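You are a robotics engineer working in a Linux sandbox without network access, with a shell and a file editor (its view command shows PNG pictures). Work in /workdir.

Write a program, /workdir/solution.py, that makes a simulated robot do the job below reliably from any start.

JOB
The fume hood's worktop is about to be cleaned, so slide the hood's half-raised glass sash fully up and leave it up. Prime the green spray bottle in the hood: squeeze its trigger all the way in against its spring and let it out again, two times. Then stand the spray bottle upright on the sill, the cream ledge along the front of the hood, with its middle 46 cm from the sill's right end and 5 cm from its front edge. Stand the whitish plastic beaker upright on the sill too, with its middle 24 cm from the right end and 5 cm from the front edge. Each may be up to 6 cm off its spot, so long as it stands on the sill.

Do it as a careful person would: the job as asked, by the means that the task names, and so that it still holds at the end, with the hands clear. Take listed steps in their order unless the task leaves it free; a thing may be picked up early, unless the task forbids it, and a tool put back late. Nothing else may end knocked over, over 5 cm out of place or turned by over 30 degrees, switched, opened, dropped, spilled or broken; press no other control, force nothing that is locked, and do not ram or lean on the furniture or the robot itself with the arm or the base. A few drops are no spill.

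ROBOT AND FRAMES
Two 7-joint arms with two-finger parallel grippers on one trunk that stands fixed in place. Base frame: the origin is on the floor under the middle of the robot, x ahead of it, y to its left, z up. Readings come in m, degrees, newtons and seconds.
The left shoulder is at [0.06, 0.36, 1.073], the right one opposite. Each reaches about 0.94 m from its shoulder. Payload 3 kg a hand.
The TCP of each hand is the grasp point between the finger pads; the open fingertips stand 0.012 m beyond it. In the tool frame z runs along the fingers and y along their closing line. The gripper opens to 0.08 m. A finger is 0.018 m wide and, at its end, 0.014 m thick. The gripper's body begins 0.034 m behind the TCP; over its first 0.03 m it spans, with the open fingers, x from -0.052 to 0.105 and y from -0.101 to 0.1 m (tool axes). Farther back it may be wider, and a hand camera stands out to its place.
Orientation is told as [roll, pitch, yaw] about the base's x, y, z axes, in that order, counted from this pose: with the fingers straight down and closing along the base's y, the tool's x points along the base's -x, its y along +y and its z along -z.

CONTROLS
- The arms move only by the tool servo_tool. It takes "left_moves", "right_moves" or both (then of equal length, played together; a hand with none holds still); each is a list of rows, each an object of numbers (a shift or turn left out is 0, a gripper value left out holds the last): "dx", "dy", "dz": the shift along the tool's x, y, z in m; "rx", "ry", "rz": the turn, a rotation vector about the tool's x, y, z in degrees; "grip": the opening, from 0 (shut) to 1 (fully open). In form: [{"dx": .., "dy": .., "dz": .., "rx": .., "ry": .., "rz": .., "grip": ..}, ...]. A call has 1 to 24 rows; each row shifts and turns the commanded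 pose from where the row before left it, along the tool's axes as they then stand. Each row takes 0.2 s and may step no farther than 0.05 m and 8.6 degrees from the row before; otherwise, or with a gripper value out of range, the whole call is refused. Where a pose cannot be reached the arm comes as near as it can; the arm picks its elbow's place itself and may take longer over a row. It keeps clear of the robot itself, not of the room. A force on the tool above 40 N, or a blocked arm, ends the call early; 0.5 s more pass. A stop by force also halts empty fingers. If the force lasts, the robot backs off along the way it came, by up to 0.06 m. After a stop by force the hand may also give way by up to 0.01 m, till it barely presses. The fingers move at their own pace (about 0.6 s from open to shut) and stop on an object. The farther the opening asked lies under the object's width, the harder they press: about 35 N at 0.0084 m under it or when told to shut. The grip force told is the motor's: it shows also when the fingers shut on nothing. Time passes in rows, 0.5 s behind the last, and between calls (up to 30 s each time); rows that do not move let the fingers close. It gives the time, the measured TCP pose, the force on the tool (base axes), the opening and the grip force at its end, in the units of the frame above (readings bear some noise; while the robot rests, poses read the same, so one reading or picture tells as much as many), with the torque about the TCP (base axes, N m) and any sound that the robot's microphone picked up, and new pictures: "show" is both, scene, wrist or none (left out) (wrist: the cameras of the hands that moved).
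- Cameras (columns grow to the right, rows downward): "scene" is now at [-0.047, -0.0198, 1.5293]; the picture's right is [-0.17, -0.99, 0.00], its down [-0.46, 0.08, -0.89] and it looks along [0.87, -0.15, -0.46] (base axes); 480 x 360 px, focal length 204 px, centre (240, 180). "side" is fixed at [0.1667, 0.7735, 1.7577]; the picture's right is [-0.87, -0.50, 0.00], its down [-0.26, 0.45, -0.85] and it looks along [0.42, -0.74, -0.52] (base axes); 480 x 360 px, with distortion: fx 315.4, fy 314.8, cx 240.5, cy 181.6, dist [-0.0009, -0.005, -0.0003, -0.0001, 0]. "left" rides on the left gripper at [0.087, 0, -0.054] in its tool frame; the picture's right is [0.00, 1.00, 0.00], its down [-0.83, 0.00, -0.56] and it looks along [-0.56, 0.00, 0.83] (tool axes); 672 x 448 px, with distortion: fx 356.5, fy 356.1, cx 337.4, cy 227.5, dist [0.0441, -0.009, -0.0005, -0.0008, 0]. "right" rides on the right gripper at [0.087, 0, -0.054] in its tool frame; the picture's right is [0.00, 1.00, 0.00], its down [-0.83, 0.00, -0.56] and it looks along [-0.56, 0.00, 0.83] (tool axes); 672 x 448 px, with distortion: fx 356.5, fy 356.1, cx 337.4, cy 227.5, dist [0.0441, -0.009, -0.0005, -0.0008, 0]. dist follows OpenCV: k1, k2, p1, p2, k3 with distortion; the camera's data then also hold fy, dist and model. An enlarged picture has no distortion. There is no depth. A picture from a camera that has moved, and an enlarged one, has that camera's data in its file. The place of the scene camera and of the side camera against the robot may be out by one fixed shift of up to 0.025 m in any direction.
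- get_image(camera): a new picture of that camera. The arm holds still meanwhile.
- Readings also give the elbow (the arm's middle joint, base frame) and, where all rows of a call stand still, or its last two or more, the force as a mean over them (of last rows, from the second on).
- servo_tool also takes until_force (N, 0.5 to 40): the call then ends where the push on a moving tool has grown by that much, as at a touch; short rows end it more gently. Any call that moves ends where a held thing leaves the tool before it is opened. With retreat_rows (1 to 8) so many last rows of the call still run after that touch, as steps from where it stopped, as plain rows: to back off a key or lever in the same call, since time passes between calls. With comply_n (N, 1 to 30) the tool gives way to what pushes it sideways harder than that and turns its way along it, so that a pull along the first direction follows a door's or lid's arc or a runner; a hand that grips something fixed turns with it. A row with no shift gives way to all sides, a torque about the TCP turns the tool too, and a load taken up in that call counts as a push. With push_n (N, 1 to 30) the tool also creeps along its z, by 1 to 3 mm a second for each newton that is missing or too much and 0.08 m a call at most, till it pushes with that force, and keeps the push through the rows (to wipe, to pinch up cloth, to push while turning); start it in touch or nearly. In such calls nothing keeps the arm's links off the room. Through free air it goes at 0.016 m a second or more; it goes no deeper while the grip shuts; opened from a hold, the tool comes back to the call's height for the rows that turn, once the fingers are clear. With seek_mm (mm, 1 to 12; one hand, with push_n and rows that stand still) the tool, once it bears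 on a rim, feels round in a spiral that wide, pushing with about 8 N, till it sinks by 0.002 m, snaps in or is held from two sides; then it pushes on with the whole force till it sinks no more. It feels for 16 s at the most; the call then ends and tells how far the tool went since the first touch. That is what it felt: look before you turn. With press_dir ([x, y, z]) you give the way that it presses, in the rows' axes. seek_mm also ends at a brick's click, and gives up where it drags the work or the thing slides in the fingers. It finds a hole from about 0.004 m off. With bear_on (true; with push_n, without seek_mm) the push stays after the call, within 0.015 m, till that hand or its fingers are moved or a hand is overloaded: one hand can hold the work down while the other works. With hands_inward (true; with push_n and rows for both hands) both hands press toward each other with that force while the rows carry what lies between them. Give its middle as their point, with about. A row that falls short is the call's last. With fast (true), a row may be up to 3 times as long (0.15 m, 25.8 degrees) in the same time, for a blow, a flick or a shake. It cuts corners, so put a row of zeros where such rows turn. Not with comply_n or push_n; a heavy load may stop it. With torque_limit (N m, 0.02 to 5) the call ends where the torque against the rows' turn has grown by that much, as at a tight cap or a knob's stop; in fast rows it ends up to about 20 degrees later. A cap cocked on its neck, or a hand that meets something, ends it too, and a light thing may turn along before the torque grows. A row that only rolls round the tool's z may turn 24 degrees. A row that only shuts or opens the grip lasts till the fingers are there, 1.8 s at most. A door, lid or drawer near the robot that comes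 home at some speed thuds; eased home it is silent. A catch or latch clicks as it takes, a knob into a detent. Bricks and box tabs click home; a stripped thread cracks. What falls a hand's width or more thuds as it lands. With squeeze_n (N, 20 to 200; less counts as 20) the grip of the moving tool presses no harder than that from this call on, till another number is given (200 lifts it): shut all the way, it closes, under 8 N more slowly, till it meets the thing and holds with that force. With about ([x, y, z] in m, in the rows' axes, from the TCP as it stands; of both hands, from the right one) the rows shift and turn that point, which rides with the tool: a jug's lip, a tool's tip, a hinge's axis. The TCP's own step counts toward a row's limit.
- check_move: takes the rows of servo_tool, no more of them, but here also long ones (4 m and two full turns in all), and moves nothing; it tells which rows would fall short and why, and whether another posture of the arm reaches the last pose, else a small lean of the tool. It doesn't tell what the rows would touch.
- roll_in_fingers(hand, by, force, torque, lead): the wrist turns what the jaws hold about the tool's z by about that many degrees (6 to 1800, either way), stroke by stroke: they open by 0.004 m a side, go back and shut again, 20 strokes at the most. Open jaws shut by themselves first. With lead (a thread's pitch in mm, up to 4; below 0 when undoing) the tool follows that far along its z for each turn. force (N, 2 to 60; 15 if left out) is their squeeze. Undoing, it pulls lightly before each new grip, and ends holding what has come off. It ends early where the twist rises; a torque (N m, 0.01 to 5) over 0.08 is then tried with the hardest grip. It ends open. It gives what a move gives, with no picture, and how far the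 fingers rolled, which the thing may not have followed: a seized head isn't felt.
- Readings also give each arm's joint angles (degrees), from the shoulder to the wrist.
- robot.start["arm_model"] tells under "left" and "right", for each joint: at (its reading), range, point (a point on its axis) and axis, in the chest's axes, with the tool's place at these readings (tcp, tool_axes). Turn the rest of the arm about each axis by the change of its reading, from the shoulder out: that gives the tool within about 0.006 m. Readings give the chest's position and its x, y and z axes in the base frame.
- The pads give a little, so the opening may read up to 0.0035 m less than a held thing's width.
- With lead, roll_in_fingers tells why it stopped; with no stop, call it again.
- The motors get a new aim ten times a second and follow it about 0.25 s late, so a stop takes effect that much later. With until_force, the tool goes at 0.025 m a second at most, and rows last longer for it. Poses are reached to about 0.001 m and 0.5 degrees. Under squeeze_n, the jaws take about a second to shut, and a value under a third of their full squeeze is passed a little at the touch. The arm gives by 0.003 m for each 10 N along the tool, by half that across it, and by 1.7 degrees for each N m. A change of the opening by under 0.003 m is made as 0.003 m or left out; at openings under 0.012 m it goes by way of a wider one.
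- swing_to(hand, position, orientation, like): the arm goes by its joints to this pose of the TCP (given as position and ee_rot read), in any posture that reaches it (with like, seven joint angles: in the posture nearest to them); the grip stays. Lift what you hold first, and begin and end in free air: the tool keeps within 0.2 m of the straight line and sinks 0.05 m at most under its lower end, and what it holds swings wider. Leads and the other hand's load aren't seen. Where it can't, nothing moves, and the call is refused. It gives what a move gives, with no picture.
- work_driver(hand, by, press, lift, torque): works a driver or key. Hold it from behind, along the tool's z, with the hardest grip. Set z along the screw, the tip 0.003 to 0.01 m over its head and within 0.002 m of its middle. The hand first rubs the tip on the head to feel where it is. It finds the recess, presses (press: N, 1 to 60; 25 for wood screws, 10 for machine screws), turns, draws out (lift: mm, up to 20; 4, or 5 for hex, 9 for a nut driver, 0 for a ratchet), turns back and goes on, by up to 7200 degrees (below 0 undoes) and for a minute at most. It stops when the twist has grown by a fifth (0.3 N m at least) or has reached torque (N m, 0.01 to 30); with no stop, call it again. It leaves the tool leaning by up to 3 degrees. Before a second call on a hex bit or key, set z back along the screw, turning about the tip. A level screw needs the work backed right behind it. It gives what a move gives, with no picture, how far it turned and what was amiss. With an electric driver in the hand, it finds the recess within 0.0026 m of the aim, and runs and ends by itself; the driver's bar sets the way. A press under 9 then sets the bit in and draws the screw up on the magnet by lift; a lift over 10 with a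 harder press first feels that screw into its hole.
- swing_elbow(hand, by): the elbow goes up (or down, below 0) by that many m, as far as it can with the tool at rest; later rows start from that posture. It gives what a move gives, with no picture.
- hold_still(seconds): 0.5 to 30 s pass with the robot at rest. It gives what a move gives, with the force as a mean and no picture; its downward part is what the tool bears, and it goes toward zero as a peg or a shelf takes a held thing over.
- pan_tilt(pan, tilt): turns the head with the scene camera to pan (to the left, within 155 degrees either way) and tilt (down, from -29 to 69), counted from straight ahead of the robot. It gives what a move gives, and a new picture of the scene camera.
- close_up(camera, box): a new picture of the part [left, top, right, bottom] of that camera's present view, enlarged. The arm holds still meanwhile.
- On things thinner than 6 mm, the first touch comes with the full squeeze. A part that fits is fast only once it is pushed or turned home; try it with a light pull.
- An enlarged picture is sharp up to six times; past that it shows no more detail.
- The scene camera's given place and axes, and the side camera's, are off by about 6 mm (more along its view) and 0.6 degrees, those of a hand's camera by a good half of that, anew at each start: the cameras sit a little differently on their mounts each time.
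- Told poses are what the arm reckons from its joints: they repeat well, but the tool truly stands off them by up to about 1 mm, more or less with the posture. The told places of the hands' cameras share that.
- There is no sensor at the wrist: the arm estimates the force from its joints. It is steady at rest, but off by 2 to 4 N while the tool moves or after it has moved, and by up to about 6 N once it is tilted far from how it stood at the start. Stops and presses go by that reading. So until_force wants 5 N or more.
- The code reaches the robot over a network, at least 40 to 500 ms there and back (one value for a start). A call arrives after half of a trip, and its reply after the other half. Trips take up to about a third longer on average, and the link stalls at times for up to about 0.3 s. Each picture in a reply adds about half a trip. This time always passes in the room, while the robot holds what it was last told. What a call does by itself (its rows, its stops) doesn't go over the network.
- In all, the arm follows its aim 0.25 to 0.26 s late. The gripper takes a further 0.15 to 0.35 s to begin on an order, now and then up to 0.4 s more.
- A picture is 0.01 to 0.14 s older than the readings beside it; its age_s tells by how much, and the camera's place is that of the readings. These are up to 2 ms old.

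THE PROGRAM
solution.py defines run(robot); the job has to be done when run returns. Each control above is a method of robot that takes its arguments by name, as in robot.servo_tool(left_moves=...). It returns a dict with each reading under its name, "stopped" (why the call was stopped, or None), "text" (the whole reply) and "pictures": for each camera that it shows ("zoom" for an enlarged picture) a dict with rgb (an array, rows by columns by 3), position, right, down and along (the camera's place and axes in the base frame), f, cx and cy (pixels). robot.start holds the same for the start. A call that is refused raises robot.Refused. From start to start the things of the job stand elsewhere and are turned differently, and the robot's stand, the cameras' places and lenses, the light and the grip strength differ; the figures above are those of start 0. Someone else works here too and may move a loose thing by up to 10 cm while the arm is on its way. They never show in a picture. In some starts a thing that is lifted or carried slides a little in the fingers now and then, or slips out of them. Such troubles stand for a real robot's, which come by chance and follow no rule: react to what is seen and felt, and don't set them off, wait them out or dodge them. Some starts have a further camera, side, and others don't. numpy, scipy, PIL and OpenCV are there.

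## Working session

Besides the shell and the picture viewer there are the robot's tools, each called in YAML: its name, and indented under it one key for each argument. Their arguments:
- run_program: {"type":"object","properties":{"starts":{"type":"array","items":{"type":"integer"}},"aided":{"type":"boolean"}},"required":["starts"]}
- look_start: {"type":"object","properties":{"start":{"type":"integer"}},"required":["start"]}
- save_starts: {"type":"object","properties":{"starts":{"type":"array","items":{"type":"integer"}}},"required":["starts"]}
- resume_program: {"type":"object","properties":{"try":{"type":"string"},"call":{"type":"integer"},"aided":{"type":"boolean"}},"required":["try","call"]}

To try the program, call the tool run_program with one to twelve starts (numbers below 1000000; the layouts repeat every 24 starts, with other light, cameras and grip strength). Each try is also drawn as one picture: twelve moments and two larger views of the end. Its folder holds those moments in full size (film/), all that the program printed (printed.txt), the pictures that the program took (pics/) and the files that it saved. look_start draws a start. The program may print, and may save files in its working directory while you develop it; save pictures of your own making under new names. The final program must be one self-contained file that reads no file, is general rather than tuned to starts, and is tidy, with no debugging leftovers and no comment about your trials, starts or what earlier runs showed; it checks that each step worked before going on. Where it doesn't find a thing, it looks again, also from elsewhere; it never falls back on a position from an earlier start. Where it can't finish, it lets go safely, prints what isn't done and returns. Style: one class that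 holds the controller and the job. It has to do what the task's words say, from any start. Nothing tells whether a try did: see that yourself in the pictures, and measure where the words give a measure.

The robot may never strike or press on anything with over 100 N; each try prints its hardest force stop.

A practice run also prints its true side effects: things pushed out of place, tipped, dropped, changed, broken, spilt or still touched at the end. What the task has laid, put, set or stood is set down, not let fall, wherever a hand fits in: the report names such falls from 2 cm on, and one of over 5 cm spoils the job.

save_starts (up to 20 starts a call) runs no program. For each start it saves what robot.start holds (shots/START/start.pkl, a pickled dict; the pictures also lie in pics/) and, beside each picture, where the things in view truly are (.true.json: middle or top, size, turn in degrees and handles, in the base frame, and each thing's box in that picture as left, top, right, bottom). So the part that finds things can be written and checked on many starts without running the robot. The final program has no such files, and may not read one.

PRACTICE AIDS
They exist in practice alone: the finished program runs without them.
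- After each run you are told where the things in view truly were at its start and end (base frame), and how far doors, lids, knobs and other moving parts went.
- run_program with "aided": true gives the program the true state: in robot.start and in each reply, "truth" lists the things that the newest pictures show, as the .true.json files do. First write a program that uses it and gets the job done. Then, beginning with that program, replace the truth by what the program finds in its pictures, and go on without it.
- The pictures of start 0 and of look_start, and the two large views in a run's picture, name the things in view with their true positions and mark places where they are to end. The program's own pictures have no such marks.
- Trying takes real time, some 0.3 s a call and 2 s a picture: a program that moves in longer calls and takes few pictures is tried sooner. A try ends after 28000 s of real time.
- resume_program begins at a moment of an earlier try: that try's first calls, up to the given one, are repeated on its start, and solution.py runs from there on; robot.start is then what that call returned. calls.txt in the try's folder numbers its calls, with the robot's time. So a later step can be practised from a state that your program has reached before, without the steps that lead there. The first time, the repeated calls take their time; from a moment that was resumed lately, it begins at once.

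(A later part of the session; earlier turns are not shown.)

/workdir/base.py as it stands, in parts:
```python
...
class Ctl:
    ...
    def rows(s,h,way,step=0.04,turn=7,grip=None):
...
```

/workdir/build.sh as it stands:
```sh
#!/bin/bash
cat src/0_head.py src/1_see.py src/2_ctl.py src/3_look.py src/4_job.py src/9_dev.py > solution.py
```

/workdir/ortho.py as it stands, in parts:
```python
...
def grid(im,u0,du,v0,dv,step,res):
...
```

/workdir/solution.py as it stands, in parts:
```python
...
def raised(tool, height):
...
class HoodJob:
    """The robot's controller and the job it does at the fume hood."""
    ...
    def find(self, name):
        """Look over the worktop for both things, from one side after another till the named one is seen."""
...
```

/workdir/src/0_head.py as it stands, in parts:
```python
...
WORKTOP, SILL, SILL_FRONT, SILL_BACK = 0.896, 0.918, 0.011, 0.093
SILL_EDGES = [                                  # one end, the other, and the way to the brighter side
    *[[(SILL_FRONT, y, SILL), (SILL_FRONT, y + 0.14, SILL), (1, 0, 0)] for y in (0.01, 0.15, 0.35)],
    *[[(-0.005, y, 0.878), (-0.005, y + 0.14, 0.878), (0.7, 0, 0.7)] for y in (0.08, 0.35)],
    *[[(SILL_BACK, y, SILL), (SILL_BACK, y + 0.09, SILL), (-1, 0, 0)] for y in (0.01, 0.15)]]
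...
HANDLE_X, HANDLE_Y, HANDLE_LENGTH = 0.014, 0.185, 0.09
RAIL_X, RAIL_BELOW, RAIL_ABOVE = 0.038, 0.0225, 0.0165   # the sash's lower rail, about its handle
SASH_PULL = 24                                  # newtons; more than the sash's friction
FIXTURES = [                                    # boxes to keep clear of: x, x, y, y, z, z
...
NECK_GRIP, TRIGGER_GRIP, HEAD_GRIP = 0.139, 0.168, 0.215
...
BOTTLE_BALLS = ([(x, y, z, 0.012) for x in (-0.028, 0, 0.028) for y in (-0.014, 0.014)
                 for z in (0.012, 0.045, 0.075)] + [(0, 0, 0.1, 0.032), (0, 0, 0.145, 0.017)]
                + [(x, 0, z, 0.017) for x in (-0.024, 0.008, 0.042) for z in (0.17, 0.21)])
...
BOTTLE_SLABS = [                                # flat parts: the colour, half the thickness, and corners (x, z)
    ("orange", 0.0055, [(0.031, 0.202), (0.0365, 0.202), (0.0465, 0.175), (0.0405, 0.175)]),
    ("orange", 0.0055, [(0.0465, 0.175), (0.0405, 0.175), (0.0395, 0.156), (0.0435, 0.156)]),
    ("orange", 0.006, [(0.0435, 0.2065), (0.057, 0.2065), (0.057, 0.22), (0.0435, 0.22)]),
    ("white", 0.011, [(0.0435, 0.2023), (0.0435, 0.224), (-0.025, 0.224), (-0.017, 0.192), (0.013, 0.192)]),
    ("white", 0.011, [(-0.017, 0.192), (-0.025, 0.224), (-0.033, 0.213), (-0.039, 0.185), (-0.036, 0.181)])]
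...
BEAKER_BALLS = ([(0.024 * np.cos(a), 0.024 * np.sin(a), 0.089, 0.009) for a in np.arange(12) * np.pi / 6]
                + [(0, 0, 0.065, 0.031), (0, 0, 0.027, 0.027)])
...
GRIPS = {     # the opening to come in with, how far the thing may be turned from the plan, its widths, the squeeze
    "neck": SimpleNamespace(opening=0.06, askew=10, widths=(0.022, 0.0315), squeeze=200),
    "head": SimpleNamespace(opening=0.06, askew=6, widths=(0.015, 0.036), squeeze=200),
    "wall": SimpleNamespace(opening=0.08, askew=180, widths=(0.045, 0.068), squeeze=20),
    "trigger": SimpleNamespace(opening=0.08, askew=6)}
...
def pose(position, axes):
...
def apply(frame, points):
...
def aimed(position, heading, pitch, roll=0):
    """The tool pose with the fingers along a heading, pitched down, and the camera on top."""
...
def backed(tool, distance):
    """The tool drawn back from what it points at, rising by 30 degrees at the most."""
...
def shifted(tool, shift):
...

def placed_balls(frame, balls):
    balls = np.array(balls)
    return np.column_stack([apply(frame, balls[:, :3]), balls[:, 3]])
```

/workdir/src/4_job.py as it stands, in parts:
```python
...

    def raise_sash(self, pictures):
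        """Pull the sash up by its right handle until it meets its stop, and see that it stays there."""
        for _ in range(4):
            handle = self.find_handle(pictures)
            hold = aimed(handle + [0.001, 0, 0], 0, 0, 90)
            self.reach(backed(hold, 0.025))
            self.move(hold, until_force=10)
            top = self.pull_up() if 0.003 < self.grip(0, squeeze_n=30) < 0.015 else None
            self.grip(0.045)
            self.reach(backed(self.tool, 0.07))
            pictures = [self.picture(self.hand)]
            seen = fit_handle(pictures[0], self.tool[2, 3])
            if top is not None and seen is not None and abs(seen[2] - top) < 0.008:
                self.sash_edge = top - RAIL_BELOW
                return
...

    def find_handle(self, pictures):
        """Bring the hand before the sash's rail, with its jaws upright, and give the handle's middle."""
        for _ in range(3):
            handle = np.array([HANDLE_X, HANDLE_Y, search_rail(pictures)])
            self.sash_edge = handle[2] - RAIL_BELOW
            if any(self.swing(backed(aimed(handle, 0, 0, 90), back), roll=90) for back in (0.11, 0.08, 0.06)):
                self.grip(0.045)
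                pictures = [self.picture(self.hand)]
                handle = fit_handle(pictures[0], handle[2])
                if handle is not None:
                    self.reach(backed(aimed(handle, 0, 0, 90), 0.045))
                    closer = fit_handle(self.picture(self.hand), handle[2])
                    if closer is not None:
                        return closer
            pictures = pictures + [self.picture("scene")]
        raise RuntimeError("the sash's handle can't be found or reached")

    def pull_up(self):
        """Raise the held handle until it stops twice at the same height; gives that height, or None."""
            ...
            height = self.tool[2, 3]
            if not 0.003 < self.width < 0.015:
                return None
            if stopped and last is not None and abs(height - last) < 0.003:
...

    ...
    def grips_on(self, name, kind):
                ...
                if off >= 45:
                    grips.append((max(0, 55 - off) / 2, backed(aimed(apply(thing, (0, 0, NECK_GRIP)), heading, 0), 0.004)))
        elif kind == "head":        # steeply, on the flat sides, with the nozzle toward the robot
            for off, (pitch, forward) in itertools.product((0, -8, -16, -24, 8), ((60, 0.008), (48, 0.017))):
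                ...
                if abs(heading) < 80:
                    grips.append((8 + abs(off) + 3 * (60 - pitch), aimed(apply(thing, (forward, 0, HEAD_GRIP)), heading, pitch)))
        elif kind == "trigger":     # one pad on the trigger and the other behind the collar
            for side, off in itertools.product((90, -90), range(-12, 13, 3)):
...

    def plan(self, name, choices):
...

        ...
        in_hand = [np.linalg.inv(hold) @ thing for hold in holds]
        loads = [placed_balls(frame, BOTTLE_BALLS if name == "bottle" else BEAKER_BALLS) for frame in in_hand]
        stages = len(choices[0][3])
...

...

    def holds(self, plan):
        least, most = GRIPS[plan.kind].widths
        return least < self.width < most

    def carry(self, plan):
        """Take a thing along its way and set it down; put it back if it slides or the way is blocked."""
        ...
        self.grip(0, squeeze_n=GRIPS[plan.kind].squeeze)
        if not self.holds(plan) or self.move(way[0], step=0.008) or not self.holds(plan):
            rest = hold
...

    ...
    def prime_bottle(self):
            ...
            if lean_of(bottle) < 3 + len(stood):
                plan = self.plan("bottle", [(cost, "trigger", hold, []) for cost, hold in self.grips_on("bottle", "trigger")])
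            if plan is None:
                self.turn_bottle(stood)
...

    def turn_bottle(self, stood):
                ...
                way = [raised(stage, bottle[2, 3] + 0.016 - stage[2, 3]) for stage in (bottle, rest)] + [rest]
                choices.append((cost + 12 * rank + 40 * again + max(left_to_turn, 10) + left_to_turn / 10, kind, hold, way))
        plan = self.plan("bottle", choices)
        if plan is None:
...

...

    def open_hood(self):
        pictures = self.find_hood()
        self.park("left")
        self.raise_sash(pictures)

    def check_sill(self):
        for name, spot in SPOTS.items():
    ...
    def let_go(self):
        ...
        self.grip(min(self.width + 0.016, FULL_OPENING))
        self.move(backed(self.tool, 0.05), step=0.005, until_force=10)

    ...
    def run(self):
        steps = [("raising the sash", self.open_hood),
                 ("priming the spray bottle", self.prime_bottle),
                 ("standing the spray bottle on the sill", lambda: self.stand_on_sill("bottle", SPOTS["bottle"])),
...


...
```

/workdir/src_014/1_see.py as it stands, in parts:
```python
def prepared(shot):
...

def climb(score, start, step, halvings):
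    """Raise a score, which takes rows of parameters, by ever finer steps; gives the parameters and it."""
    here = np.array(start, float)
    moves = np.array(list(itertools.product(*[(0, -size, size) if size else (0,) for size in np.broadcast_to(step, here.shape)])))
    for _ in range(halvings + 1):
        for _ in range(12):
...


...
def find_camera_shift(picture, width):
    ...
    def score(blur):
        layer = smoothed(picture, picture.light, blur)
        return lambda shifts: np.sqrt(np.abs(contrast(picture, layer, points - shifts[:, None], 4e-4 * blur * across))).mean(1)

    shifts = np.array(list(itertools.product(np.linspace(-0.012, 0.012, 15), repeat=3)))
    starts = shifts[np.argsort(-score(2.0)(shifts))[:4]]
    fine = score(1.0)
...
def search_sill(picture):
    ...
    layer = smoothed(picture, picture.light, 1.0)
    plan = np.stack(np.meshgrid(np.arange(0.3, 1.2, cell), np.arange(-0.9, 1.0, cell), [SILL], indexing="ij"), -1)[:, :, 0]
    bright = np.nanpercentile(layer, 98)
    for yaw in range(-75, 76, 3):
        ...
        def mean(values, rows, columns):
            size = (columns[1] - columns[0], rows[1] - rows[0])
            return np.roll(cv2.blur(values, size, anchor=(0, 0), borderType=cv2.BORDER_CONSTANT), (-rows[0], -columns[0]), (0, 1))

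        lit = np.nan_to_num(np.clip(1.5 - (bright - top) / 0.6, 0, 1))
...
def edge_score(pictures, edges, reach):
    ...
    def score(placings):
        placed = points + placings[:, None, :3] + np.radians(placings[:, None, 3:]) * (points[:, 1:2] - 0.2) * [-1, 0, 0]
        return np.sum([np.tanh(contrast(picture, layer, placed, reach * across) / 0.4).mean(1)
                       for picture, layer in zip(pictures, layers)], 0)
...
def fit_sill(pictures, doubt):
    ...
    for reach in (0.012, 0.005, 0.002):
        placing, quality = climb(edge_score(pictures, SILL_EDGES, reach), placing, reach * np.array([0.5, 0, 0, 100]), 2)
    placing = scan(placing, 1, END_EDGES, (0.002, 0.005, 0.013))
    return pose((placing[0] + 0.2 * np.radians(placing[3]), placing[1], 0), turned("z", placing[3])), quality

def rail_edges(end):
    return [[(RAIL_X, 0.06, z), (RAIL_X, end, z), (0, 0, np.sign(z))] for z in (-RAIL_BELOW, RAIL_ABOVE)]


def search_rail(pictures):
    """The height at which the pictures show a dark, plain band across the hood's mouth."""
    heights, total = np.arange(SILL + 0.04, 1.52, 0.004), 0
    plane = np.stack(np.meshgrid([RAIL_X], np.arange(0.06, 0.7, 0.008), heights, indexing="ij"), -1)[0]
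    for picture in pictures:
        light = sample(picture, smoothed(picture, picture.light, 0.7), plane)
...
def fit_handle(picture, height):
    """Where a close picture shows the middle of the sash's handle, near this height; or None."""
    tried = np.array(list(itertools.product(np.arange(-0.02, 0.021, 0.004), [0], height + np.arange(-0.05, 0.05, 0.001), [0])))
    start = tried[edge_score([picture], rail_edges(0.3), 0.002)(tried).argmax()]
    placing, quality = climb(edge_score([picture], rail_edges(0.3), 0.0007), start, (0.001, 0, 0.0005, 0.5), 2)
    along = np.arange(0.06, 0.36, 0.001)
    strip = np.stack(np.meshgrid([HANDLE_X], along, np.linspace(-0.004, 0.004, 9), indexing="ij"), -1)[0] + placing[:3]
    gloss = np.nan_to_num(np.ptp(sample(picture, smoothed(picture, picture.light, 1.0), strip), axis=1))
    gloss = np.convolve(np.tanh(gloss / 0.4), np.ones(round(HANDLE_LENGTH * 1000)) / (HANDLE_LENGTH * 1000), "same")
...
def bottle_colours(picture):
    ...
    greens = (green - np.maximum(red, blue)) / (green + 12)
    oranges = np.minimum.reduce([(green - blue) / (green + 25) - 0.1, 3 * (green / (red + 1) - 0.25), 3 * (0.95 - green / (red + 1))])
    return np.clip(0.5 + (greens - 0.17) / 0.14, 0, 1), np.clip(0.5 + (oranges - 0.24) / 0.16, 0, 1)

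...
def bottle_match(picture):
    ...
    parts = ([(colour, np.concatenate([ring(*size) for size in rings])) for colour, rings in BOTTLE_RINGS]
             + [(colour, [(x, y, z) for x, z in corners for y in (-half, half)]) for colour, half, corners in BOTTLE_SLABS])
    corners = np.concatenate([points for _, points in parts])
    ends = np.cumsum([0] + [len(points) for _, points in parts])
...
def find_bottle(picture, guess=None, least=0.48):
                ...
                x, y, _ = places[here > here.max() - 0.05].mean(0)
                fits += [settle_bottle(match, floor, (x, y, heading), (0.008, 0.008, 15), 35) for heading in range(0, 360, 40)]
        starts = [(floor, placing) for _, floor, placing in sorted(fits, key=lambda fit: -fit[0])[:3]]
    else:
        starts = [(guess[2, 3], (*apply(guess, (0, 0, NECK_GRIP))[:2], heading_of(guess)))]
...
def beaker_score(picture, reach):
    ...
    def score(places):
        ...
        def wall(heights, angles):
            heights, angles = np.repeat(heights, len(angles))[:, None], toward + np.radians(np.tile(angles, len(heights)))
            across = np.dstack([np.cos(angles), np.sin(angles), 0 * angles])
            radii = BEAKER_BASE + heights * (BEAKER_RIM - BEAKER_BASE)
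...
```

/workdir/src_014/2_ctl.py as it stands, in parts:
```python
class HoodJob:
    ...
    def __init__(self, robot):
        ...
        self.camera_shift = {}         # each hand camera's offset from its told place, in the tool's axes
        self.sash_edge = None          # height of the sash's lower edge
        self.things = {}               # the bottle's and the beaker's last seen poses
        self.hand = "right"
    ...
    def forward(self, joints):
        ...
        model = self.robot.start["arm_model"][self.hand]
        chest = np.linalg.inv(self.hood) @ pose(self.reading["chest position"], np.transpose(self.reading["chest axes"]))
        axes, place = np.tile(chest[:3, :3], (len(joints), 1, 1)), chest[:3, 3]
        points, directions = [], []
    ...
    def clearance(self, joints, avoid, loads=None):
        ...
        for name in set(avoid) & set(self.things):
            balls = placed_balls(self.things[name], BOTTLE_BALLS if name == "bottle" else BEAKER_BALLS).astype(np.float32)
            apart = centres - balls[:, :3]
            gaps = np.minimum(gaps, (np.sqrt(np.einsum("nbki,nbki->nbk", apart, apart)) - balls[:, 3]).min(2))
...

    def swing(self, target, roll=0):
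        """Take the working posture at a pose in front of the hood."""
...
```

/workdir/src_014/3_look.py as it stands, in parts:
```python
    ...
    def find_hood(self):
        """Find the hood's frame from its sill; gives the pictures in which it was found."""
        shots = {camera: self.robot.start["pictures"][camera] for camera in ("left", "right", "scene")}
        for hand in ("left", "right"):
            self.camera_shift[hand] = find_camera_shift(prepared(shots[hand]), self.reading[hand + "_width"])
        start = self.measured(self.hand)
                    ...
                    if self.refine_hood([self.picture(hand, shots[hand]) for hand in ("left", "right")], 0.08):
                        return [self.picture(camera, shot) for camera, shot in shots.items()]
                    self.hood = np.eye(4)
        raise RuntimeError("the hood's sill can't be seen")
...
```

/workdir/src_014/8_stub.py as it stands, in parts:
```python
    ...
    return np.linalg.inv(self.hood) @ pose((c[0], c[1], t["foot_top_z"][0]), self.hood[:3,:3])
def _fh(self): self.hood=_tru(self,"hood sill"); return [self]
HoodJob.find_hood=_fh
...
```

View /workdir/runs/015_start123/film.png

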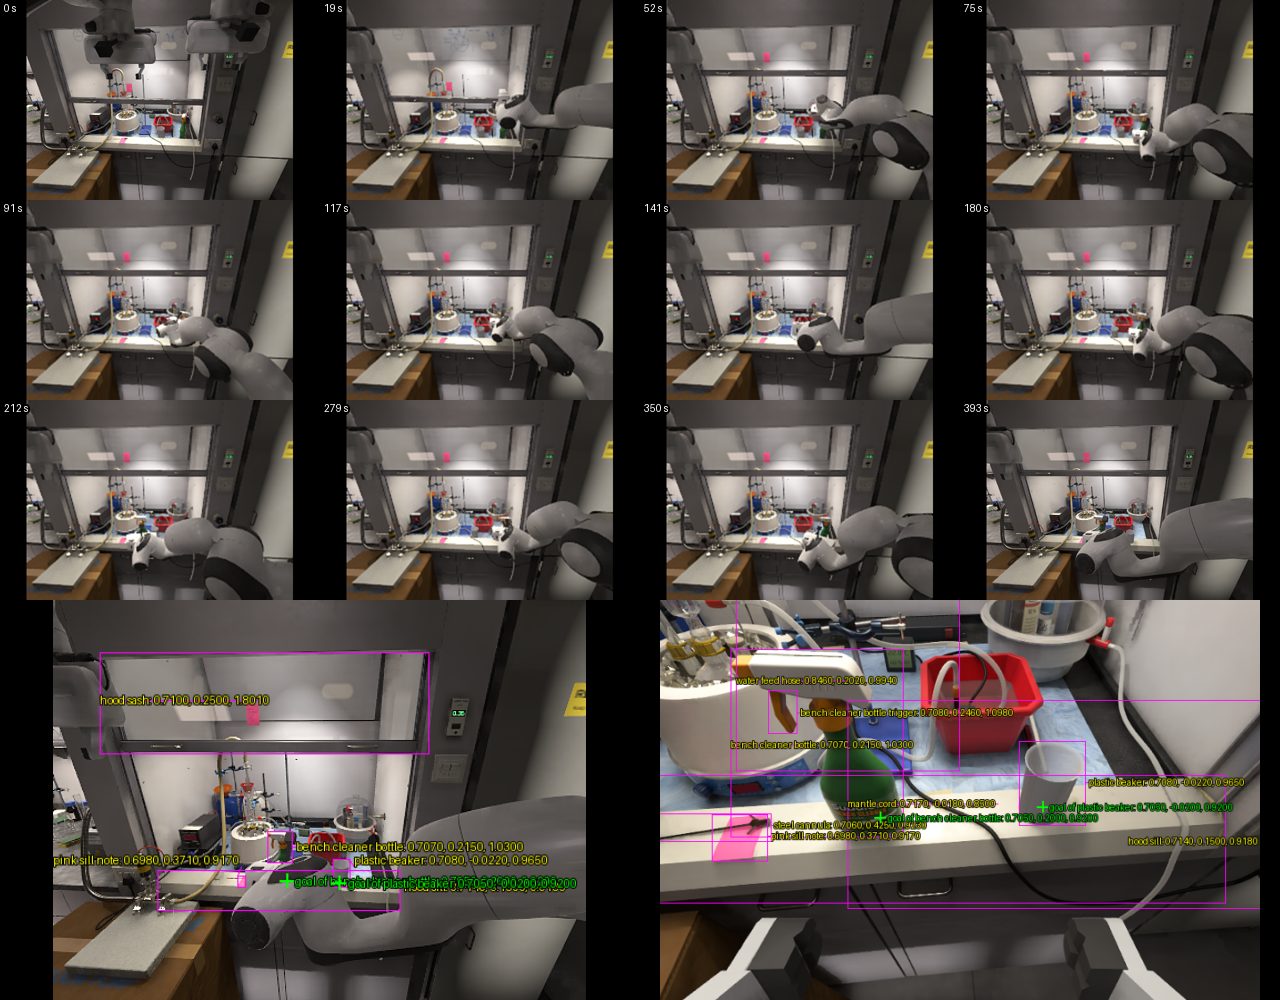

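```bash
cd /workdir && python3 - <<'E'
def edit(p,*pairs):
    s=open(p).read()
    for a,b in pairs:
        assert s.count(a)==1,(p,a); s=s.replace(a,b)
    open(p,'w').write(s)
edit('src/2_ctl.py',
('''        self.sash_edge = None          # height of the sash's lower edge
''','''        self.sash_views = []           # the pictures taken since the sash last moved
        self.sash_edge = None          # height of the sash's lower edge
'''))
edit('src/3_look.py',
('''"""Find the hood's frame from its sill; gives the pictures in which it was found."""''','''"""Find the hood's frame from its sill, looking about if the first pictures don't show it."""'''),
('''prepared(shots[hand]), self.reading[hand + "_width"])''','''prepared(shots[hand]), self.robot.start[hand + "_width"])'''),
('''                        return [self.picture(camera, shot) for camera, shot in shots.items()]
''','''                        self.sash_views = [self.picture(camera, shot) for camera, shot in shots.items()]
                        return
'''))
edit('src/4_job.py',
('''    def raise_sash(self, pictures):''','''    def raise_sash(self):'''),
('''        for _ in range(4):
            handle = self.find_handle(pictures)
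''','''        self.park("left")
        for _ in range(3):
            handle = self.find_handle()
'''),
('''            top = self.pull_up() if 0.003 < self.grip(0, squeeze_n=30) < 0.015 else None
            self.grip(0.045)
            self.reach(backed(self.tool, 0.07))
            pictures = [self.picture(self.hand)]
            seen = fit_handle(pictures[0], self.tool[2, 3])
''','''            self.grip(0, squeeze_n=30)
            top = self.pull_up() if self.holds("handle") else None
            self.sash_views = []
            self.grip(GRIPS["handle"].opening)
            self.reach(backed(self.tool, 0.07))
            seen = self.look_at_handle(self.tool[2, 3])
'''),
('''    def find_handle(self, pictures):
        """Bring the hand before the sash's rail, with its jaws upright, and give the handle's middle."""
        for _ in range(3):
            handle = np.array([HANDLE_X, HANDLE_Y, search_rail(pictures)])
            self.sash_edge = handle[2] - RAIL_BELOW
            if any(self.swing(backed(aimed(handle, 0, 0, 90), back), roll=90) for back in (0.11, 0.08, 0.06)):
                self.grip(0.045)
                pictures = [self.picture(self.hand)]
                handle = fit_handle(pictures[0], handle[2])
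                if handle is not None:
                    self.reach(backed(aimed(handle, 0, 0, 90), 0.045))
                    closer = fit_handle(self.picture(self.hand), handle[2])
                    if closer is not None:
                        return closer
            pictures = pictures + [self.picture("scene")]
        raise RuntimeError("the sash's handle can't be found or reached")
''','''    def look_at_handle(self, height):
        self.sash_views.append(self.picture(self.hand))
        return fit_handle(self.sash_views[-1], height)

    def find_handle(self):
        """Bring the hand before the sash's rail, with its jaws upright, and give the handle's middle."""
        for trial in range(3):
            if trial or len(self.sash_views) < 3:
                self.sash_views += [self.picture("scene"), self.picture("left")]
            handle = np.array([HANDLE_X, HANDLE_Y, search_rail(self.sash_views)])
            self.sash_edge = handle[2] - RAIL_BELOW
            if any(self.swing(backed(aimed(handle, 0, 0, 90), back), roll=90) for back in (0.11, 0.08, 0.06)):
                self.grip(GRIPS["handle"].opening)
                handle = self.look_at_handle(handle[2])
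                if handle is not None:
                    self.reach(backed(aimed(handle, 0, 0, 90), 0.045))
                    handle = self.look_at_handle(handle[2])
                if handle is not None:
                    return handle
        raise RuntimeError("the sash's handle can't be found or reached")
'''),
('''            if not 0.003 < self.width < 0.015:
''','''            if not self.holds("handle"):
'''),
('''    def holds(self, plan):
        least, most = GRIPS[plan.kind].widths
        return least < self.width < most

''',''),
('''        if not self.holds(plan) or self.move(way[0], step=0.008) or not self.holds(plan):''','''        if not self.holds(plan.kind) or self.move(way[0], step=0.008) or not self.holds(plan.kind):'''),
('''    def open_hood(self):
        pictures = self.find_hood()
        self.park("left")
        self.raise_sash(pictures)

''',''),
('''        self.move(backed(self.tool, 0.05), step=0.005, until_force=10)''','''        self.move(shifted(self.tool, -0.05 * self.tool[:3, 2]), step=0.005, until_force=10)'''),
('''        steps = [("raising the sash", self.open_hood),
''','''        steps = [("finding the hood", self.find_hood),
                 ("raising the sash", self.raise_sash),
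'''))
edit('src/2_ctl.py',
('''    def swing(self, target, roll=0):''','''    def holds(self, kind):
        """Whether the jaws stand as wide as they should in this kind of grip."""
        least, most = GRIPS[kind].widths
        return least < self.width < most

    def swing(self, target, roll=0):'''))
edit('src/0_head.py',
('''    "neck": SimpleNamespace(''','''    "handle": SimpleNamespace(opening=0.045, widths=(0.003, 0.015)),
    "neck": SimpleNamespace('''))
edit('src/8_stub.py',('''def _fh(self): self.hood=_tru(self,"hood sill"); return [self]''','''def _fh(self): self.hood=_tru(self,"hood sill"); self.sash_views=[self]*3'''))
E
cat > final.sh <<'E'
#!/bin/bash
cat src/0_head.py src/1_see.py src/2_ctl.py src/3_look.py src/4_job.py | grep -v 'NOTE(' | grep -v '#DEV' > solution.py
E
chmod +x final.sh && ./final.sh && python3 - <<'E'
import ast,re
s=open('/workdir/solution.py').read(); t=ast.parse(s)
names=[n.id for n in ast.walk(t) if isinstance(n,ast.Name) and isinstance(n.ctx,ast.Store)]+[n.name for n in ast.walk(t) if isinstance(n,(ast.FunctionDef,ast.alias))]+[n.arg for n in ast.walk(t) if isinstance(n,ast.arg)]
print('used once:',[n for n in set(names) if len(re.findall(r'\b'+re.escape(n)+r'\b',s))<2])
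L=s.splitlines(); print(len(L),'lines; long:',[(i+1,len(l)) for i,l in enumerate(L) if len(l)>120])
E
(OMP_NUM_THREADS=1 python3 mock.py 0 1 2 3 4 5 6 7 8 9 10 11 & OMP_NUM_THREADS=1 python3 mock.py 12 13 14 15 16 17 18 19 20 21 22 23; wait) | cut -c1-210
```

```text
used once: ['numpy', '__init__']
1112 lines; long: [(205, 130), (250, 127), (269, 123), (279, 130), (297, 121), (311, 121), (334, 127), (353, 134), (382, 124), (423, 127), (448, 122), (523, 121), (573, 122), (858, 123), (863, 129), (969, 126), (991, 124)]
12 The job is done.
    sim 144s cpu 15.5s swingr | head h-37p60>h-65p60 n115 | neck h-5p-0>h-45p-0 n75 | trig h-15p3 | trig h-15p3 | neck h-15p-0>h-0p-0 n90@0.050,0.460 | wall h20p30>h20p30 n0@0.050,0.240
13 The job is done.
    sim 105s cpu 6.3s swingr | trig h-54p3 | trig h-54p3 | neck h-45p0>h20p0 n89@0.050,0.460 | wall h10p30>h10p30 n360@0.050,0.240
14 The job is done.
    sim 144s cpu 17.6s swingr | head h-24p60>h-60p60 n120 | neck h-5p-0>h-50p-0 n75 | trig h-15p3 | trig h-15p3 | neck h-15p-0>h-0p-0 n90@0.050,0.460 | wall h20p30>h20p30 n360@0.050,0.240
15 The job is done.
    sim 127s cpu 11.6s swingr | neck h-5p0>h-55p0 n268 | trig h-14p3 | trig h-14p3 | neck h-20p-0>h-20p-0 n268@0.050,0.460 | wall h20p30>h20p30 n0@0.050,0.240
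16 The job is done.
    sim 105s cpu 6.5s swingr | trig h-11p3 | trig h-11p3 | neck h-20p0>h-20p0 n91@0.050,0.460 | wall h10p30>h10p30 n360@0.050,0.240
17 The job is done.
    sim 125s cpu 9.7s swingr | neck h-40p0>h-5p0 n233 | trig h-37p3 | trig h-37p3 | neck h-15p-0>h20p-0 n268@0.050,0.460 | wall h20p30>h20p30 n0@0.050,0.240
18 The job is done.
    sim 126s cpu 11.6s swingr | neck h-45p0>h-5p0 n32 | trig h-58p3 | trig h-58p3 | neck h-40p-0>h20p-0 n92@0.050,0.460 | wall h10p30>h10p30 n360@0.050,0.240
19 The job is done.
    sim 145s cpu 16.9s swingr | head h-12p60>h-65p60 n115 | neck h-10p-0>h-50p-0 n75 | trig h-15p3 | trig h-15p3 | neck h-15p-0>h-0p-0 n90@0.050,0.460 | wall h20p30>h20p30 n0@0.050,0.240
20 The job is done.
    sim 105s cpu 6.7s swingr | trig h-47p3 | trig h-47p3 | neck h-25p0>h20p0 n88@0.050,0.460 | wall h10p30>h10p30 n0@0.050,0.240
21 The job is done.
    sim 127s cpu 11.6s swingr | neck h-60p0>h-5p0 n230 | trig h-40p3 | trig h-40p3 | neck h-20p-0>h20p-0 n270@0.050,0.460 | wall h20p30>h20p30 n360@0.050,0.240
22 The job is done.
    sim 126s cpu 10.5s swingr | neck h-50p0>h-15p0 n28 | trig h-62p3 | trig h-62p3 | neck h-40p-0>h20p-0 n88@0.050,0.460 | wall h10p30>h10p30 n45@0.050,0.240
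23 The job is done.
    sim 127s cpu 10.9s swingr | neck h-50p0>h-5p0 n31 | trig h-59p3 | trig h-59p3 | neck h-30p-0>h30p-0 n91@0.050,0.460 | wall h10p30>h10p30 n360@0.050,0.240
0 The job is done.
    sim 126s cpu 10.0s swingr | neck h-40p0>h-5p0 n224 | trig h-46p3 | trig h-46p3 | neck h-25p-0>h20p-0 n269@0.050,0.460 | wall h20p30>h20p30 n0@0.050,0.240
1 The job is done.
    sim 145s cpu 15.4s swingr | head h-26p60>h-60p60 n120 | neck h-5p-0>h-50p-0 n75 | trig h-15p3 | trig h-15p3 | neck h-15p-0>h-0p-0 n90@0.050,0.460 | wall h10p30>h10p30 n360@0.050,0.240
2 The job is done.
    sim 127s cpu 10.7s swingr | neck h-50p0>h-5p0 n28 | trig h-62p3 | trig h-62p3 | neck h-40p-0>h20p-0 n88@0.050,0.460 | wall h10p30>h10p30 n360@0.050,0.240
3 The job is done.
    sim 145s cpu 18.3s swingr | head h-18p60>h-60p60 n120 | neck h-5p-0>h-50p-0 n75 | trig h-15p3 | trig h-15p3 | neck h-15p-0>h-0p-0 n90@0.050,0.460 | wall h10p30>h10p30 n360@0.050,0.240
4 The job is done.
    sim 106s cpu 5.2s swingr | trig h-75p3 | trig h-75p3 | neck h-45p0>h20p0 n251@0.050,0.460 | wall h20p30>h10p30 n350@0.050,0.240
5 The job is done.
    sim 127s cpu 10.9s swingr | neck h-60p0>h-10p0 n46 | trig h-44p3 | trig h-44p3 | neck h-15p-0>h30p-0 n91@0.050,0.460 | wall h10p30>h10p30 n0@0.050,0.240
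6 The job is done.
    sim 128s cpu 9.7s swingr | neck h-55p0>h-5p0 n32 | trig h-55p3 | trig h-55p3 | neck h-40p-0>h20p-0 n92@0.050,0.460 | wall h10p30>h10p30 n360@0.050,0.240
7 The job is done.
    sim 147s cpu 16.7s swingr | neck h-10p0>h-55p0 n281 | neck h-10p-0>h-40p-0 n251 | trig h-19p3 | trig h-19p3 | neck h-20p-0>h-0p-0 n271@0.050,0.460 | wall h10p15>h10p15 n0@0.050,0.240
8 The job is done.
    sim 145s cpu 17.4s swingr | head h-18p60>h-50p60 n130 | neck h0p-0>h-55p-0 n75 | trig h-15p3 | trig h-15p3 | neck h-15p-0>h-0p-0 n90@0.050,0.460 | wall h10p30>h10p30 n0@0.050,0.240
9 The job is done.
    sim 106s cpu 6.8s swingr | trig h-66p3 | trig h-66p3 | neck h-35p0>h20p0 n70@0.050,0.460 | wall h20p30>h10p30 n350@0.050,0.240
10 The job is done.
    sim 105s cpu 6.8s swingr | trig h-11p3 | trig h-11p3 | neck h-20p0>h-20p0 n88@0.050,0.460 | wall h20p30>h20p30 n360@0.050,0.240
11 The job is done.
    sim 104s cpu 6.9s swingr | trig h-5p3 | trig h-5p3 | neck h-15p0>h-20p0 n92@0.050,0.460 | wall h10p30>h10p30 n0@0.050,0.240
```

```bash
cd /workdir && python3 - <<'E'
def edit(p,*pairs):
    s=open(p).read()
    for a,b in pairs:
        assert s.count(a)==1,(p,a); s=s.replace(a,b)
    open(p,'w').write(s)
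edit('src/1_see.py',
('''    moves = np.array(list(itertools.product(*[(0, -size, size) if size else (0,) for size in np.broadcast_to(step, here.shape)])))
''','''    sizes = np.broadcast_to(step, here.shape)
    moves = combinations(*[(0, -size, size) if size else (0,) for size in sizes])
'''),
('''def climb(score, start, step, halvings):''','''def combinations(*choices):
    """One row for each way to take one value from each of these lists."""
    return np.array(list(itertools.product(*choices)))


def climb(score, start, step, halvings):'''),
('''        return lambda shifts: np.sqrt(np.abs(contrast(picture, layer, points - shifts[:, None], 4e-4 * blur * across))).mean(1)

    shifts = np.array(list(itertools.product(np.linspace(-0.012, 0.012, 15), repeat=3)))
''','''        reach = 4e-4 * blur * across
        return lambda shifts: np.sqrt(np.abs(contrast(picture, layer, points - shifts[:, None], reach))).mean(1)

    shifts = combinations(*[np.linspace(-0.012, 0.012, 15)] * 3)
'''),
('''    plan = np.stack(np.meshgrid(np.arange(0.3, 1.2, cell), np.arange(-0.9, 1.0, cell), [SILL], indexing="ij"), -1)[:, :, 0]
''','''    plan = grid(np.arange(0.3, 1.2, cell), np.arange(-0.9, 1.0, cell), [SILL])[:, :, 0]
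'''),
('''def climb(score, start, step, halvings):''','''def grid(xs, ys, zs):
    return np.stack(np.meshgrid(xs, ys, zs, indexing="ij"), -1)


def climb(score, start, step, halvings):'''),
('''            return np.roll(cv2.blur(values, size, anchor=(0, 0), borderType=cv2.BORDER_CONSTANT), (-rows[0], -columns[0]), (0, 1))
''','''            means = cv2.blur(values, size, anchor=(0, 0), borderType=cv2.BORDER_CONSTANT)
            return np.roll(means, (-rows[0], -columns[0]), (0, 1))
'''),
('''        placed = points + placings[:, None, :3] + np.radians(placings[:, None, 3:]) * (points[:, 1:2] - 0.2) * [-1, 0, 0]
''','''        skew = np.radians(placings[:, None, 3:]) * (points[:, 1:2] - 0.2) * [-1, 0, 0]
        placed = points + placings[:, None, :3] + skew
'''),
('''        placing, quality = climb(edge_score(pictures, SILL_EDGES, reach), placing, reach * np.array([0.5, 0, 0, 100]), 2)
''','''        steps = reach * np.array([0.5, 0, 0, 100])
        placing, quality = climb(edge_score(pictures, SILL_EDGES, reach), placing, steps, 2)
'''),
('''    plane = np.stack(np.meshgrid([RAIL_X], np.arange(0.06, 0.7, 0.008), heights, indexing="ij"), -1)[0]
''','''    plane = grid([RAIL_X], np.arange(0.06, 0.7, 0.008), heights)[0]
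'''),
('''def rail_edges(end):
    return [[(RAIL_X, 0.06, z), (RAIL_X, end, z), (0, 0, np.sign(z))] for z in (-RAIL_BELOW, RAIL_ABOVE)]


''',''),
('''    tried = np.array(list(itertools.product(np.arange(-0.02, 0.021, 0.004), [0], height + np.arange(-0.05, 0.05, 0.001), [0])))
    start = tried[edge_score([picture], rail_edges(0.3), 0.002)(tried).argmax()]
    placing, quality = climb(edge_score([picture], rail_edges(0.3), 0.0007), start, (0.001, 0, 0.0005, 0.5), 2)
''','''    tried = combinations(np.arange(-0.02, 0.021, 0.004), [0], height + np.arange(-0.05, 0.05, 0.001), [0])
    start = tried[edge_score([picture], RAIL_EDGES, 0.002)(tried).argmax()]
    placing, quality = climb(edge_score([picture], RAIL_EDGES, 0.0007), start, (0.001, 0, 0.0005, 0.5), 2)
'''),
('''    strip = np.stack(np.meshgrid([HANDLE_X], along, np.linspace(-0.004, 0.004, 9), indexing="ij"), -1)[0] + placing[:3]
''','''    strip = grid([HANDLE_X], along, np.linspace(-0.004, 0.004, 9))[0] + placing[:3]
'''),
('''    oranges = np.minimum.reduce([(green - blue) / (green + 25) - 0.1, 3 * (green / (red + 1) - 0.25), 3 * (0.95 - green / (red + 1))])
''','''    hue = green / (red + 1)
    oranges = np.minimum.reduce([(green - blue) / (green + 25) - 0.1, 3 * (hue - 0.25), 3 * (0.95 - hue)])
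'''),
('''             + [(colour, [(x, y, z) for x, z in corners for y in (-half, half)]) for colour, half, corners in BOTTLE_SLABS])
''','''             + [(colour, [(x, y, z) for x, z in outline for y in (-half, half)])
                for colour, half, outline in BOTTLE_SLABS])
'''),
('''                fits += [settle_bottle(match, floor, (x, y, heading), (0.008, 0.008, 15), 35) for heading in range(0, 360, 40)]
''','''                fits += [settle_bottle(match, floor, (x, y, heading), (0.008, 0.008, 15), 35)
                         for heading in range(0, 360, 40)]
'''),
('''            heights, angles = np.repeat(heights, len(angles))[:, None], toward + np.radians(np.tile(angles, len(heights)))
''','''            heights, angles = combinations(heights, angles).T
            heights, angles = heights[:, None], toward + np.radians(angles)
'''))
edit('src/0_head.py',
('''SASH_PULL = 24 ''','''RAIL_EDGES = [[(RAIL_X, 0.06, z), (RAIL_X, 0.3, z), (0, 0, np.sign(z))] for z in (-RAIL_BELOW, RAIL_ABOVE)]
SASH_PULL = 24 '''))
edit('src/2_ctl.py',
('''        chest = np.linalg.inv(self.hood) @ pose(self.reading["chest position"], np.transpose(self.reading["chest axes"]))
''','''        chest = pose(self.reading["chest position"], np.transpose(self.reading["chest axes"]))
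        chest = np.linalg.inv(self.hood) @ chest
'''),
('''            balls = placed_balls(self.things[name], BOTTLE_BALLS if name == "bottle" else BEAKER_BALLS).astype(np.float32)
''','''            balls = placed_balls(self.things[name], name).astype(np.float32)
'''))
edit('src/0_head.py',
('''def placed_balls(frame, balls):
    balls = np.array(balls)
''','''def placed_balls(frame, name):
    """Balls (x, y, z, radius) that fill out the named thing at this pose."""
    balls = np.array(BOTTLE_BALLS if name == "bottle" else BEAKER_BALLS)
'''))
edit('src/4_job.py',
('''placed_balls(frame, BOTTLE_BALLS if name == "bottle" else BEAKER_BALLS)''','placed_balls(frame, name)'),
('''                    grips.append((max(0, 55 - off) / 2, backed(aimed(apply(thing, (0, 0, NECK_GRIP)), heading, 0), 0.004)))
''','''                    middle = apply(thing, (0, 0, NECK_GRIP))
                    grips.append((max(0, 55 - off) / 2, backed(aimed(middle, heading, 0), 0.004)))
'''),
('''                    grips.append((8 + abs(off) + 3 * (60 - pitch), aimed(apply(thing, (forward, 0, HEAD_GRIP)), heading, pitch)))
''','''                    middle = apply(thing, (forward, 0, HEAD_GRIP))
                    grips.append((8 + abs(off) + 3 * (60 - pitch), aimed(middle, heading, pitch)))
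'''),
('''                plan = self.plan("bottle", [(cost, "trigger", hold, []) for cost, hold in self.grips_on("bottle", "trigger")])
''','''                grips = self.grips_on("bottle", "trigger")
                plan = self.plan("bottle", [(cost, "trigger", hold, []) for cost, hold in grips])
'''),
('''                choices.append((cost + 12 * rank + 40 * again + max(left_to_turn, 10) + left_to_turn / 10, kind, hold, way))
''','''                cost += 12 * rank + 40 * again + max(left_to_turn, 10) + left_to_turn / 10
                choices.append((cost, kind, hold, way))
'''))
E
./final.sh; awk 'length>120{print FILENAME": "FNR": "length}' solution.py
cat > tmp/same.py <<'E'
# old and new vision must agree on saved pictures
import sys,glob,pickle,numpy as np
def load(d):
    m={'NOTE':lambda *a:None}; exec(''.join(open(f'{d}/{p}').read() for p in('0_head.py','1_see.py','2_ctl.py','3_look.py','4_job.py')),m); return m
A,B=load('src_014'),load('src')
class R:
    def __init__(s,n): s.start=pickle.load(open(f'shots/{n}/start.pkl','rb'))
for n in (0,22,31):
    a,b=A['HoodJob'](R(n)),B['HoodJob'](R(n)); pa=a.find_hood(); b.find_hood()
    print(n,np.abs(a.hood-b.hood).max(),A['search_rail'](pa),B['search_rail'](b.sash_views),np.abs(a.camera_shift['right']-b.camera_shift['right']).max())
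for f in sorted(glob.glob('runs/014_start110/log_*.pkl'))[::2]:
    d=pickle.load(open(f,'rb')); out=[]
    for m in (A,B):
        j=m['HoodJob'](R(0)); j.hood=d['hood']; j.camera_shift=d['shift']; j.reading.update(d['reading']); p=j.picture('right',d['pic'])
        out.append([m['fit_handle'](p,j.tool[2,3]),m['find_bottle'](p),m['find_beaker'](p)])
    print(f[-11:],[None if x is None and y is None else float(np.abs(x-y).max()) for x,y in zip(*out)])
E
OMP_NUM_THREADS=1 python3 tmp/same.py
```

```text
0 0.0 1.2660000000000005 1.2660000000000005 0.0
22 0.0 1.2980000000000005 1.2980000000000005 0.0
31 0.0 1.2700000000000005 1.2700000000000005 0.0
log_004.pkl [0.0, None, None]
log_015.pkl [0.0, None, None]
log_019.pkl [None, 0.0, None]
log_030.pkl [None, 0.0, None]
log_045.pkl [None, 0.0, None]
log_055.pkl [None, None, None]
log_065.pkl [None, 0.0, 0.0]
log_082.pkl [None, 0.0, 0.0]
log_086.pkl [None, None, 0.0]
log_098.pkl [None, 0.0, 0.0]
```

```bash
cd /workdir && cat > src/9_test2.py <<'E'


# ---------------------------------------------------------------- test harness: forces the retries
N = {"sill": 0, "pull": 0}
_search = search_sill
def search_sill(p):
    N["sill"] += 1; r = _search(p); NOTE("sill", N["sill"], round(r[0], 2))
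    return (0, None) if N["sill"] <= 2 else r
_rail = search_rail
def search_rail(p):
    r = _rail(p); NOTE("rail", len(p), r); return r
_pull = HoodJob.pull_up
def pull(self):
    N["pull"] += 1
    if N["pull"] <= 2:
        self.move(raised(self.tool, 0.07), step=0.01)
        if N["pull"] == 2:
            self.sash_views = []
            raise RuntimeError("test")
        return None
    return _pull(self)
HoodJob.pull_up = pull
HoodJob.prime_bottle = lambda self: self.find("bottle")
HoodJob.stand_on_sill = lambda self, *a: None
E
./build.sh && cat src/9_test2.py >> solution.py
```

```text
(no output)
```

run_program:
  starts: [125,142,137]
  aided: true

```text
start 125: the program ran to its end; ended at 64 s after 48 calls; force stops 0; side effects: none; picture: runs/016_start125/film.png
truly, at the start (base frame, m): hood sash middle [0.609, 0.35, 1.601], slid to 0.24 (shut 0.0, open 0.4); bench cleaner bottle middle [0.713, -0.075, 1.008], turned 176.0 degrees; bench cleaner bottle trigger middle [0.744, -0.082, 1.076], turned to -0.0 degrees (shut 0.0, open 20.0); hood sill top [0.614, 0.25, 0.918], turned -90.0 degrees; plastic beaker middle [0.684, 0.158, 0.945], turned -90.0 degrees; hood light switch middle [0.541, -0.223, 1.403], turned to 8.0 degrees (shut -8.0, open 8.0); hood fan switch middle [0.541, -0.247, 1.403], turned to 8.0 degrees (shut -8.0, open 8.0); pink sash note middle [0.605, 0.378, 1.364], turned -90.0 degrees; nitrogen knob middle [0.515, -0.228, 1.177], turned to 0.0 degrees (shut 0.0, open 180.0)
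truly, at the end (base frame, m): hood sash middle [0.609, 0.35, 1.801], slid to 0.44 (shut 0.0, open 0.4); bench cleaner bottle middle [0.713, -0.075, 1.008], turned 176.0 degrees; bench cleaner bottle trigger middle [0.744, -0.082, 1.076], turned to -0.0 degrees (shut 0.0, open 20.0); hood sill top [0.614, 0.25, 0.918], turned -90.0 degrees; plastic beaker middle [0.684, 0.158, 0.945], turned -90.0 degrees; nitrogen knob middle [0.515, -0.228, 1.177], turned to 0.0 degrees (shut 0.0, open 180.0); pink sash note middle [0.605, 0.378, 1.564], turned -90.0 degrees; mantle socket switch middle [0.541, -0.21, 0.959], turned to -3.2 degrees (shut -8.0, open 8.0); mantle cord middle [0.617, 0.082, 0.85]; mantle plug middle [0.539, -0.243, 0.944], turned -90.0 degrees; hood light switch middle [0.541, -0.223, 1.403], turned to 8.0 degrees (shut -8.0, open 8.0); red marker middle [0.747, 0.055, 0.903], turned -92.0 degrees; water feed hose middle [0.735, 0.286, 0.997]; hood fan switch middle [0.541, -0.247, 1.403], turned to 8.0 degrees (shut -8.0, open 8.0); desiccator tube middle [0.652, -0.113, 0.848]; red cooling bath middle [0.812, 0.143, 0.947], turned -90.0 degrees
truly, parts that move: hood sash slides from 0 (shut) to 400 (open) mm: 240 at the start, 240 to 440 on the way, 440 at the end; bench cleaner bottle trigger turns from 0 (shut) to 20 (open) degrees: -0 at the start, -0 to -0 on the way, -0 at the end; hood light switch turns from -8 (shut) to 8 (open) degrees: 8 at the start, 8 to 8 on the way, 8 at the end; hood fan switch turns from -8 (shut) to 8 (open) degrees: 8 at the start, 8 to 8 on the way, 8 at the end; nitrogen knob turns from 0 (shut) to 180 (open) degrees: 0 at the start, 0 to 0 on the way, 0 at the end; mantle socket switch turns from -8 (shut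) to 8 (open) degrees: 1.7 at the start, -8.5 to 6.4 on the way, -3.2 at the end; side clamp screw turns from 0 (shut) to 180 (open) degrees: 0 at the start, 0 to 0 on the way, 0 at the end
While raising the sash: test.
The job is done.
cpu 6 calls 48 t 63.4

start 142: the program ran to its end; ended at 78 s after 49 calls; force stops 0; side effects: none; picture: runs/016_start142/film.png
truly, at the start (base frame, m): hood sash middle [0.678, -0.396, 1.601], slid to 0.24 (shut 0.0, open 0.4); bench cleaner bottle middle [0.479, -0.772, 1.009], turned 128.0 degrees; hood sill top [0.611, -0.47, 0.918], turned -135.0 degrees; plastic beaker middle [0.596, -0.584, 0.945], turned -135.0 degrees
truly, at the end (base frame, m): hood sash middle [0.678, -0.396, 1.801], slid to 0.44 (shut 0.0, open 0.4); bench cleaner bottle middle [0.479, -0.772, 1.009], turned 128.0 degrees; bench cleaner bottle trigger middle [0.498, -0.796, 1.077], turned to -0.0 degrees (shut 0.0, open 20.0); hood sill top [0.611, -0.47, 0.918], turned -135.0 degrees; plastic beaker middle [0.596, -0.584, 0.945], turned -135.0 degrees; hood light switch middle [0.225, -0.752, 1.403], turned to 8.0 degrees (shut -8.0, open 8.0); mantle socket switch middle [0.234, -0.743, 0.959], turned to -7.0 degrees (shut -8.0, open 8.0); hood fan switch middle [0.208, -0.769, 1.403], turned to 8.0 degrees (shut -8.0, open 8.0); mantle cord middle [0.494, -0.59, 0.85]; water feed hose middle [0.722, -0.529, 0.997]; red marker middle [0.567, -0.701, 0.903], turned -137.0 degrees; mantle plug middle [0.21, -0.765, 0.944], turned -135.0 degrees; side clamp screw middle [0.77, -0.616, 1.072], turned to 0.0 degrees (shut 0.0, open 180.0); red cooling bath middle [0.675, -0.685, 0.947], turned -135.0 degrees;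 desiccator tube middle [0.381, -0.753, 0.848]; white stirring rod middle [0.59, -0.75, 0.9], turned -138.0 degrees
truly, parts that move: hood sash slides from 0 (shut) to 400 (open) mm: 240 at the start, 240 to 440 on the way, 440 at the end; nitrogen knob turns from 0 (shut) to 180 (open) degrees: 0 at the start, 0 to 0 on the way, 0 at the end; hood light switch turns from -8 (shut) to 8 (open) degrees: 8 at the start, 8 to 8 on the way, 8 at the end; hood fan switch turns from -8 (shut) to 8 (open) degrees: 8 at the start, 8 to 8 on the way, 8 at the end; mantle socket switch turns from -8 (shut) to 8 (open) degrees: 5.5 at the start, -7 to 5.5 on the way, -7 at the end; side clamp screw turns from 0 (shut) to 180 (open) degrees: 0 at the start, 0 to 0 on the way, 0 at the end; side clamp slides from -143 (shut) to 352 (open) mm: -0 at the start, -0 to -0 on the way, -0 at the end; bench cleaner bottle trigger turns from 0 (shut) to 20 (open) degrees: -0 at the start, -0 to -0 on the way, -0 at the end
While raising the sash: test.
solution.py:1167: RuntimeWarning: invalid value encountered in arcsin
  print(f"{s.n:3d} t={o.get('t', 0):5.1f} {name[:5]} {len(rows):2d}{h[0]} {t[:3, 3].round(3)} h{np.degrees(np.arctan2(t[1, 2], t[0, 2])):.0f} p{np.degrees(-np.arcsin(t[2, 2])):.0f}",
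The job is done.
cpu 6 calls 49 t 77.1

start 137: the program ran to its end; ended at 62 s after 49 calls; force stops 0; side effects: none; picture: runs/016_start137/film.png
truly, at the start (base frame, m): hood sash middle [0.809, 0.25, 1.601], slid to 0.24 (shut 0.0, open 0.4); bench cleaner bottle middle [0.921, -0.145, 1.009], turned 18.0 degrees; bench cleaner bottle trigger middle [0.892, -0.154, 1.077], turned to -0.0 degrees (shut 0.0, open 20.0); hood sill top [0.814, 0.15, 0.918], turned -90.0 degrees; plastic beaker middle [0.884, 0.058, 0.945], turned -90.0 degrees
truly, at the end (base frame, m): hood sash middle [0.809, 0.25, 1.801], slid to 0.44 (shut 0.0, open 0.4); bench cleaner bottle middle [0.921, -0.145, 1.009], turned 18.0 degrees; bench cleaner bottle trigger middle [0.892, -0.154, 1.077], turned to -0.0 degrees (shut 0.0, open 20.0); hood sill top [0.814, 0.15, 0.918], turned -90.0 degrees; plastic beaker middle [0.884, 0.058, 0.945], turned -90.0 degrees; nitrogen knob middle [0.715, -0.328, 1.177], turned to 0.0 degrees (shut 0.0, open 180.0); mantle socket switch middle [0.741, -0.31, 0.959], turned to 2.7 degrees (shut -8.0, open 8.0); mantle cord middle [0.817, -0.018, 0.85]; mantle plug middle [0.739, -0.343, 0.944], turned -90.0 degrees; hood light switch middle [0.741, -0.323, 1.403], turned to 8.0 degrees (shut -8.0, open 8.0); red marker middle [0.947, -0.045, 0.903], turned -92.0 degrees; water feed hose middle [0.935, 0.186, 0.997]; hood fan switch middle [0.741, -0.347, 1.403], turned to 8.0 degrees (shut -8.0, open 8.0); desiccator tube middle [0.852, -0.213, 0.848]; red cooling bath middle [1.012, 0.043, 0.947], turned -90.0 degrees; white stirring rod middle [0.997, -0.063, 0.9], turned -93.0 degrees
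truly, parts that move: hood sash slides from 0 (shut) to 400 (open) mm: 240 at the start, 239.9 to 440 on the way, 440 at the end; bench cleaner bottle trigger turns from 0 (shut) to 20 (open) degrees: -0 at the start, -0 to -0 on the way, -0 at the end; nitrogen knob turns from 0 (shut) to 180 (open) degrees: 0 at the start, 0 to 0 on the way, 0 at the end; hood light switch turns from -8 (shut) to 8 (open) degrees: 8 at the start, 8 to 8 on the way, 8 at the end; hood fan switch turns from -8 (shut) to 8 (open) degrees: 8 at the start, 8 to 8 on the way, 8 at the end; mantle socket switch turns from -8 (shut) to 8 (open) degrees: 2.4 at the start, -10.8 to 9.9 on the way, 2.7 at the end; side clamp screw turns from 0 (shut) to 180 (open) degrees: 0 at the start, 0 to 0 on the way, 0 at the end
While raising the sash: test.
The job is done.
cpu 6 calls 49 t 61.8
```

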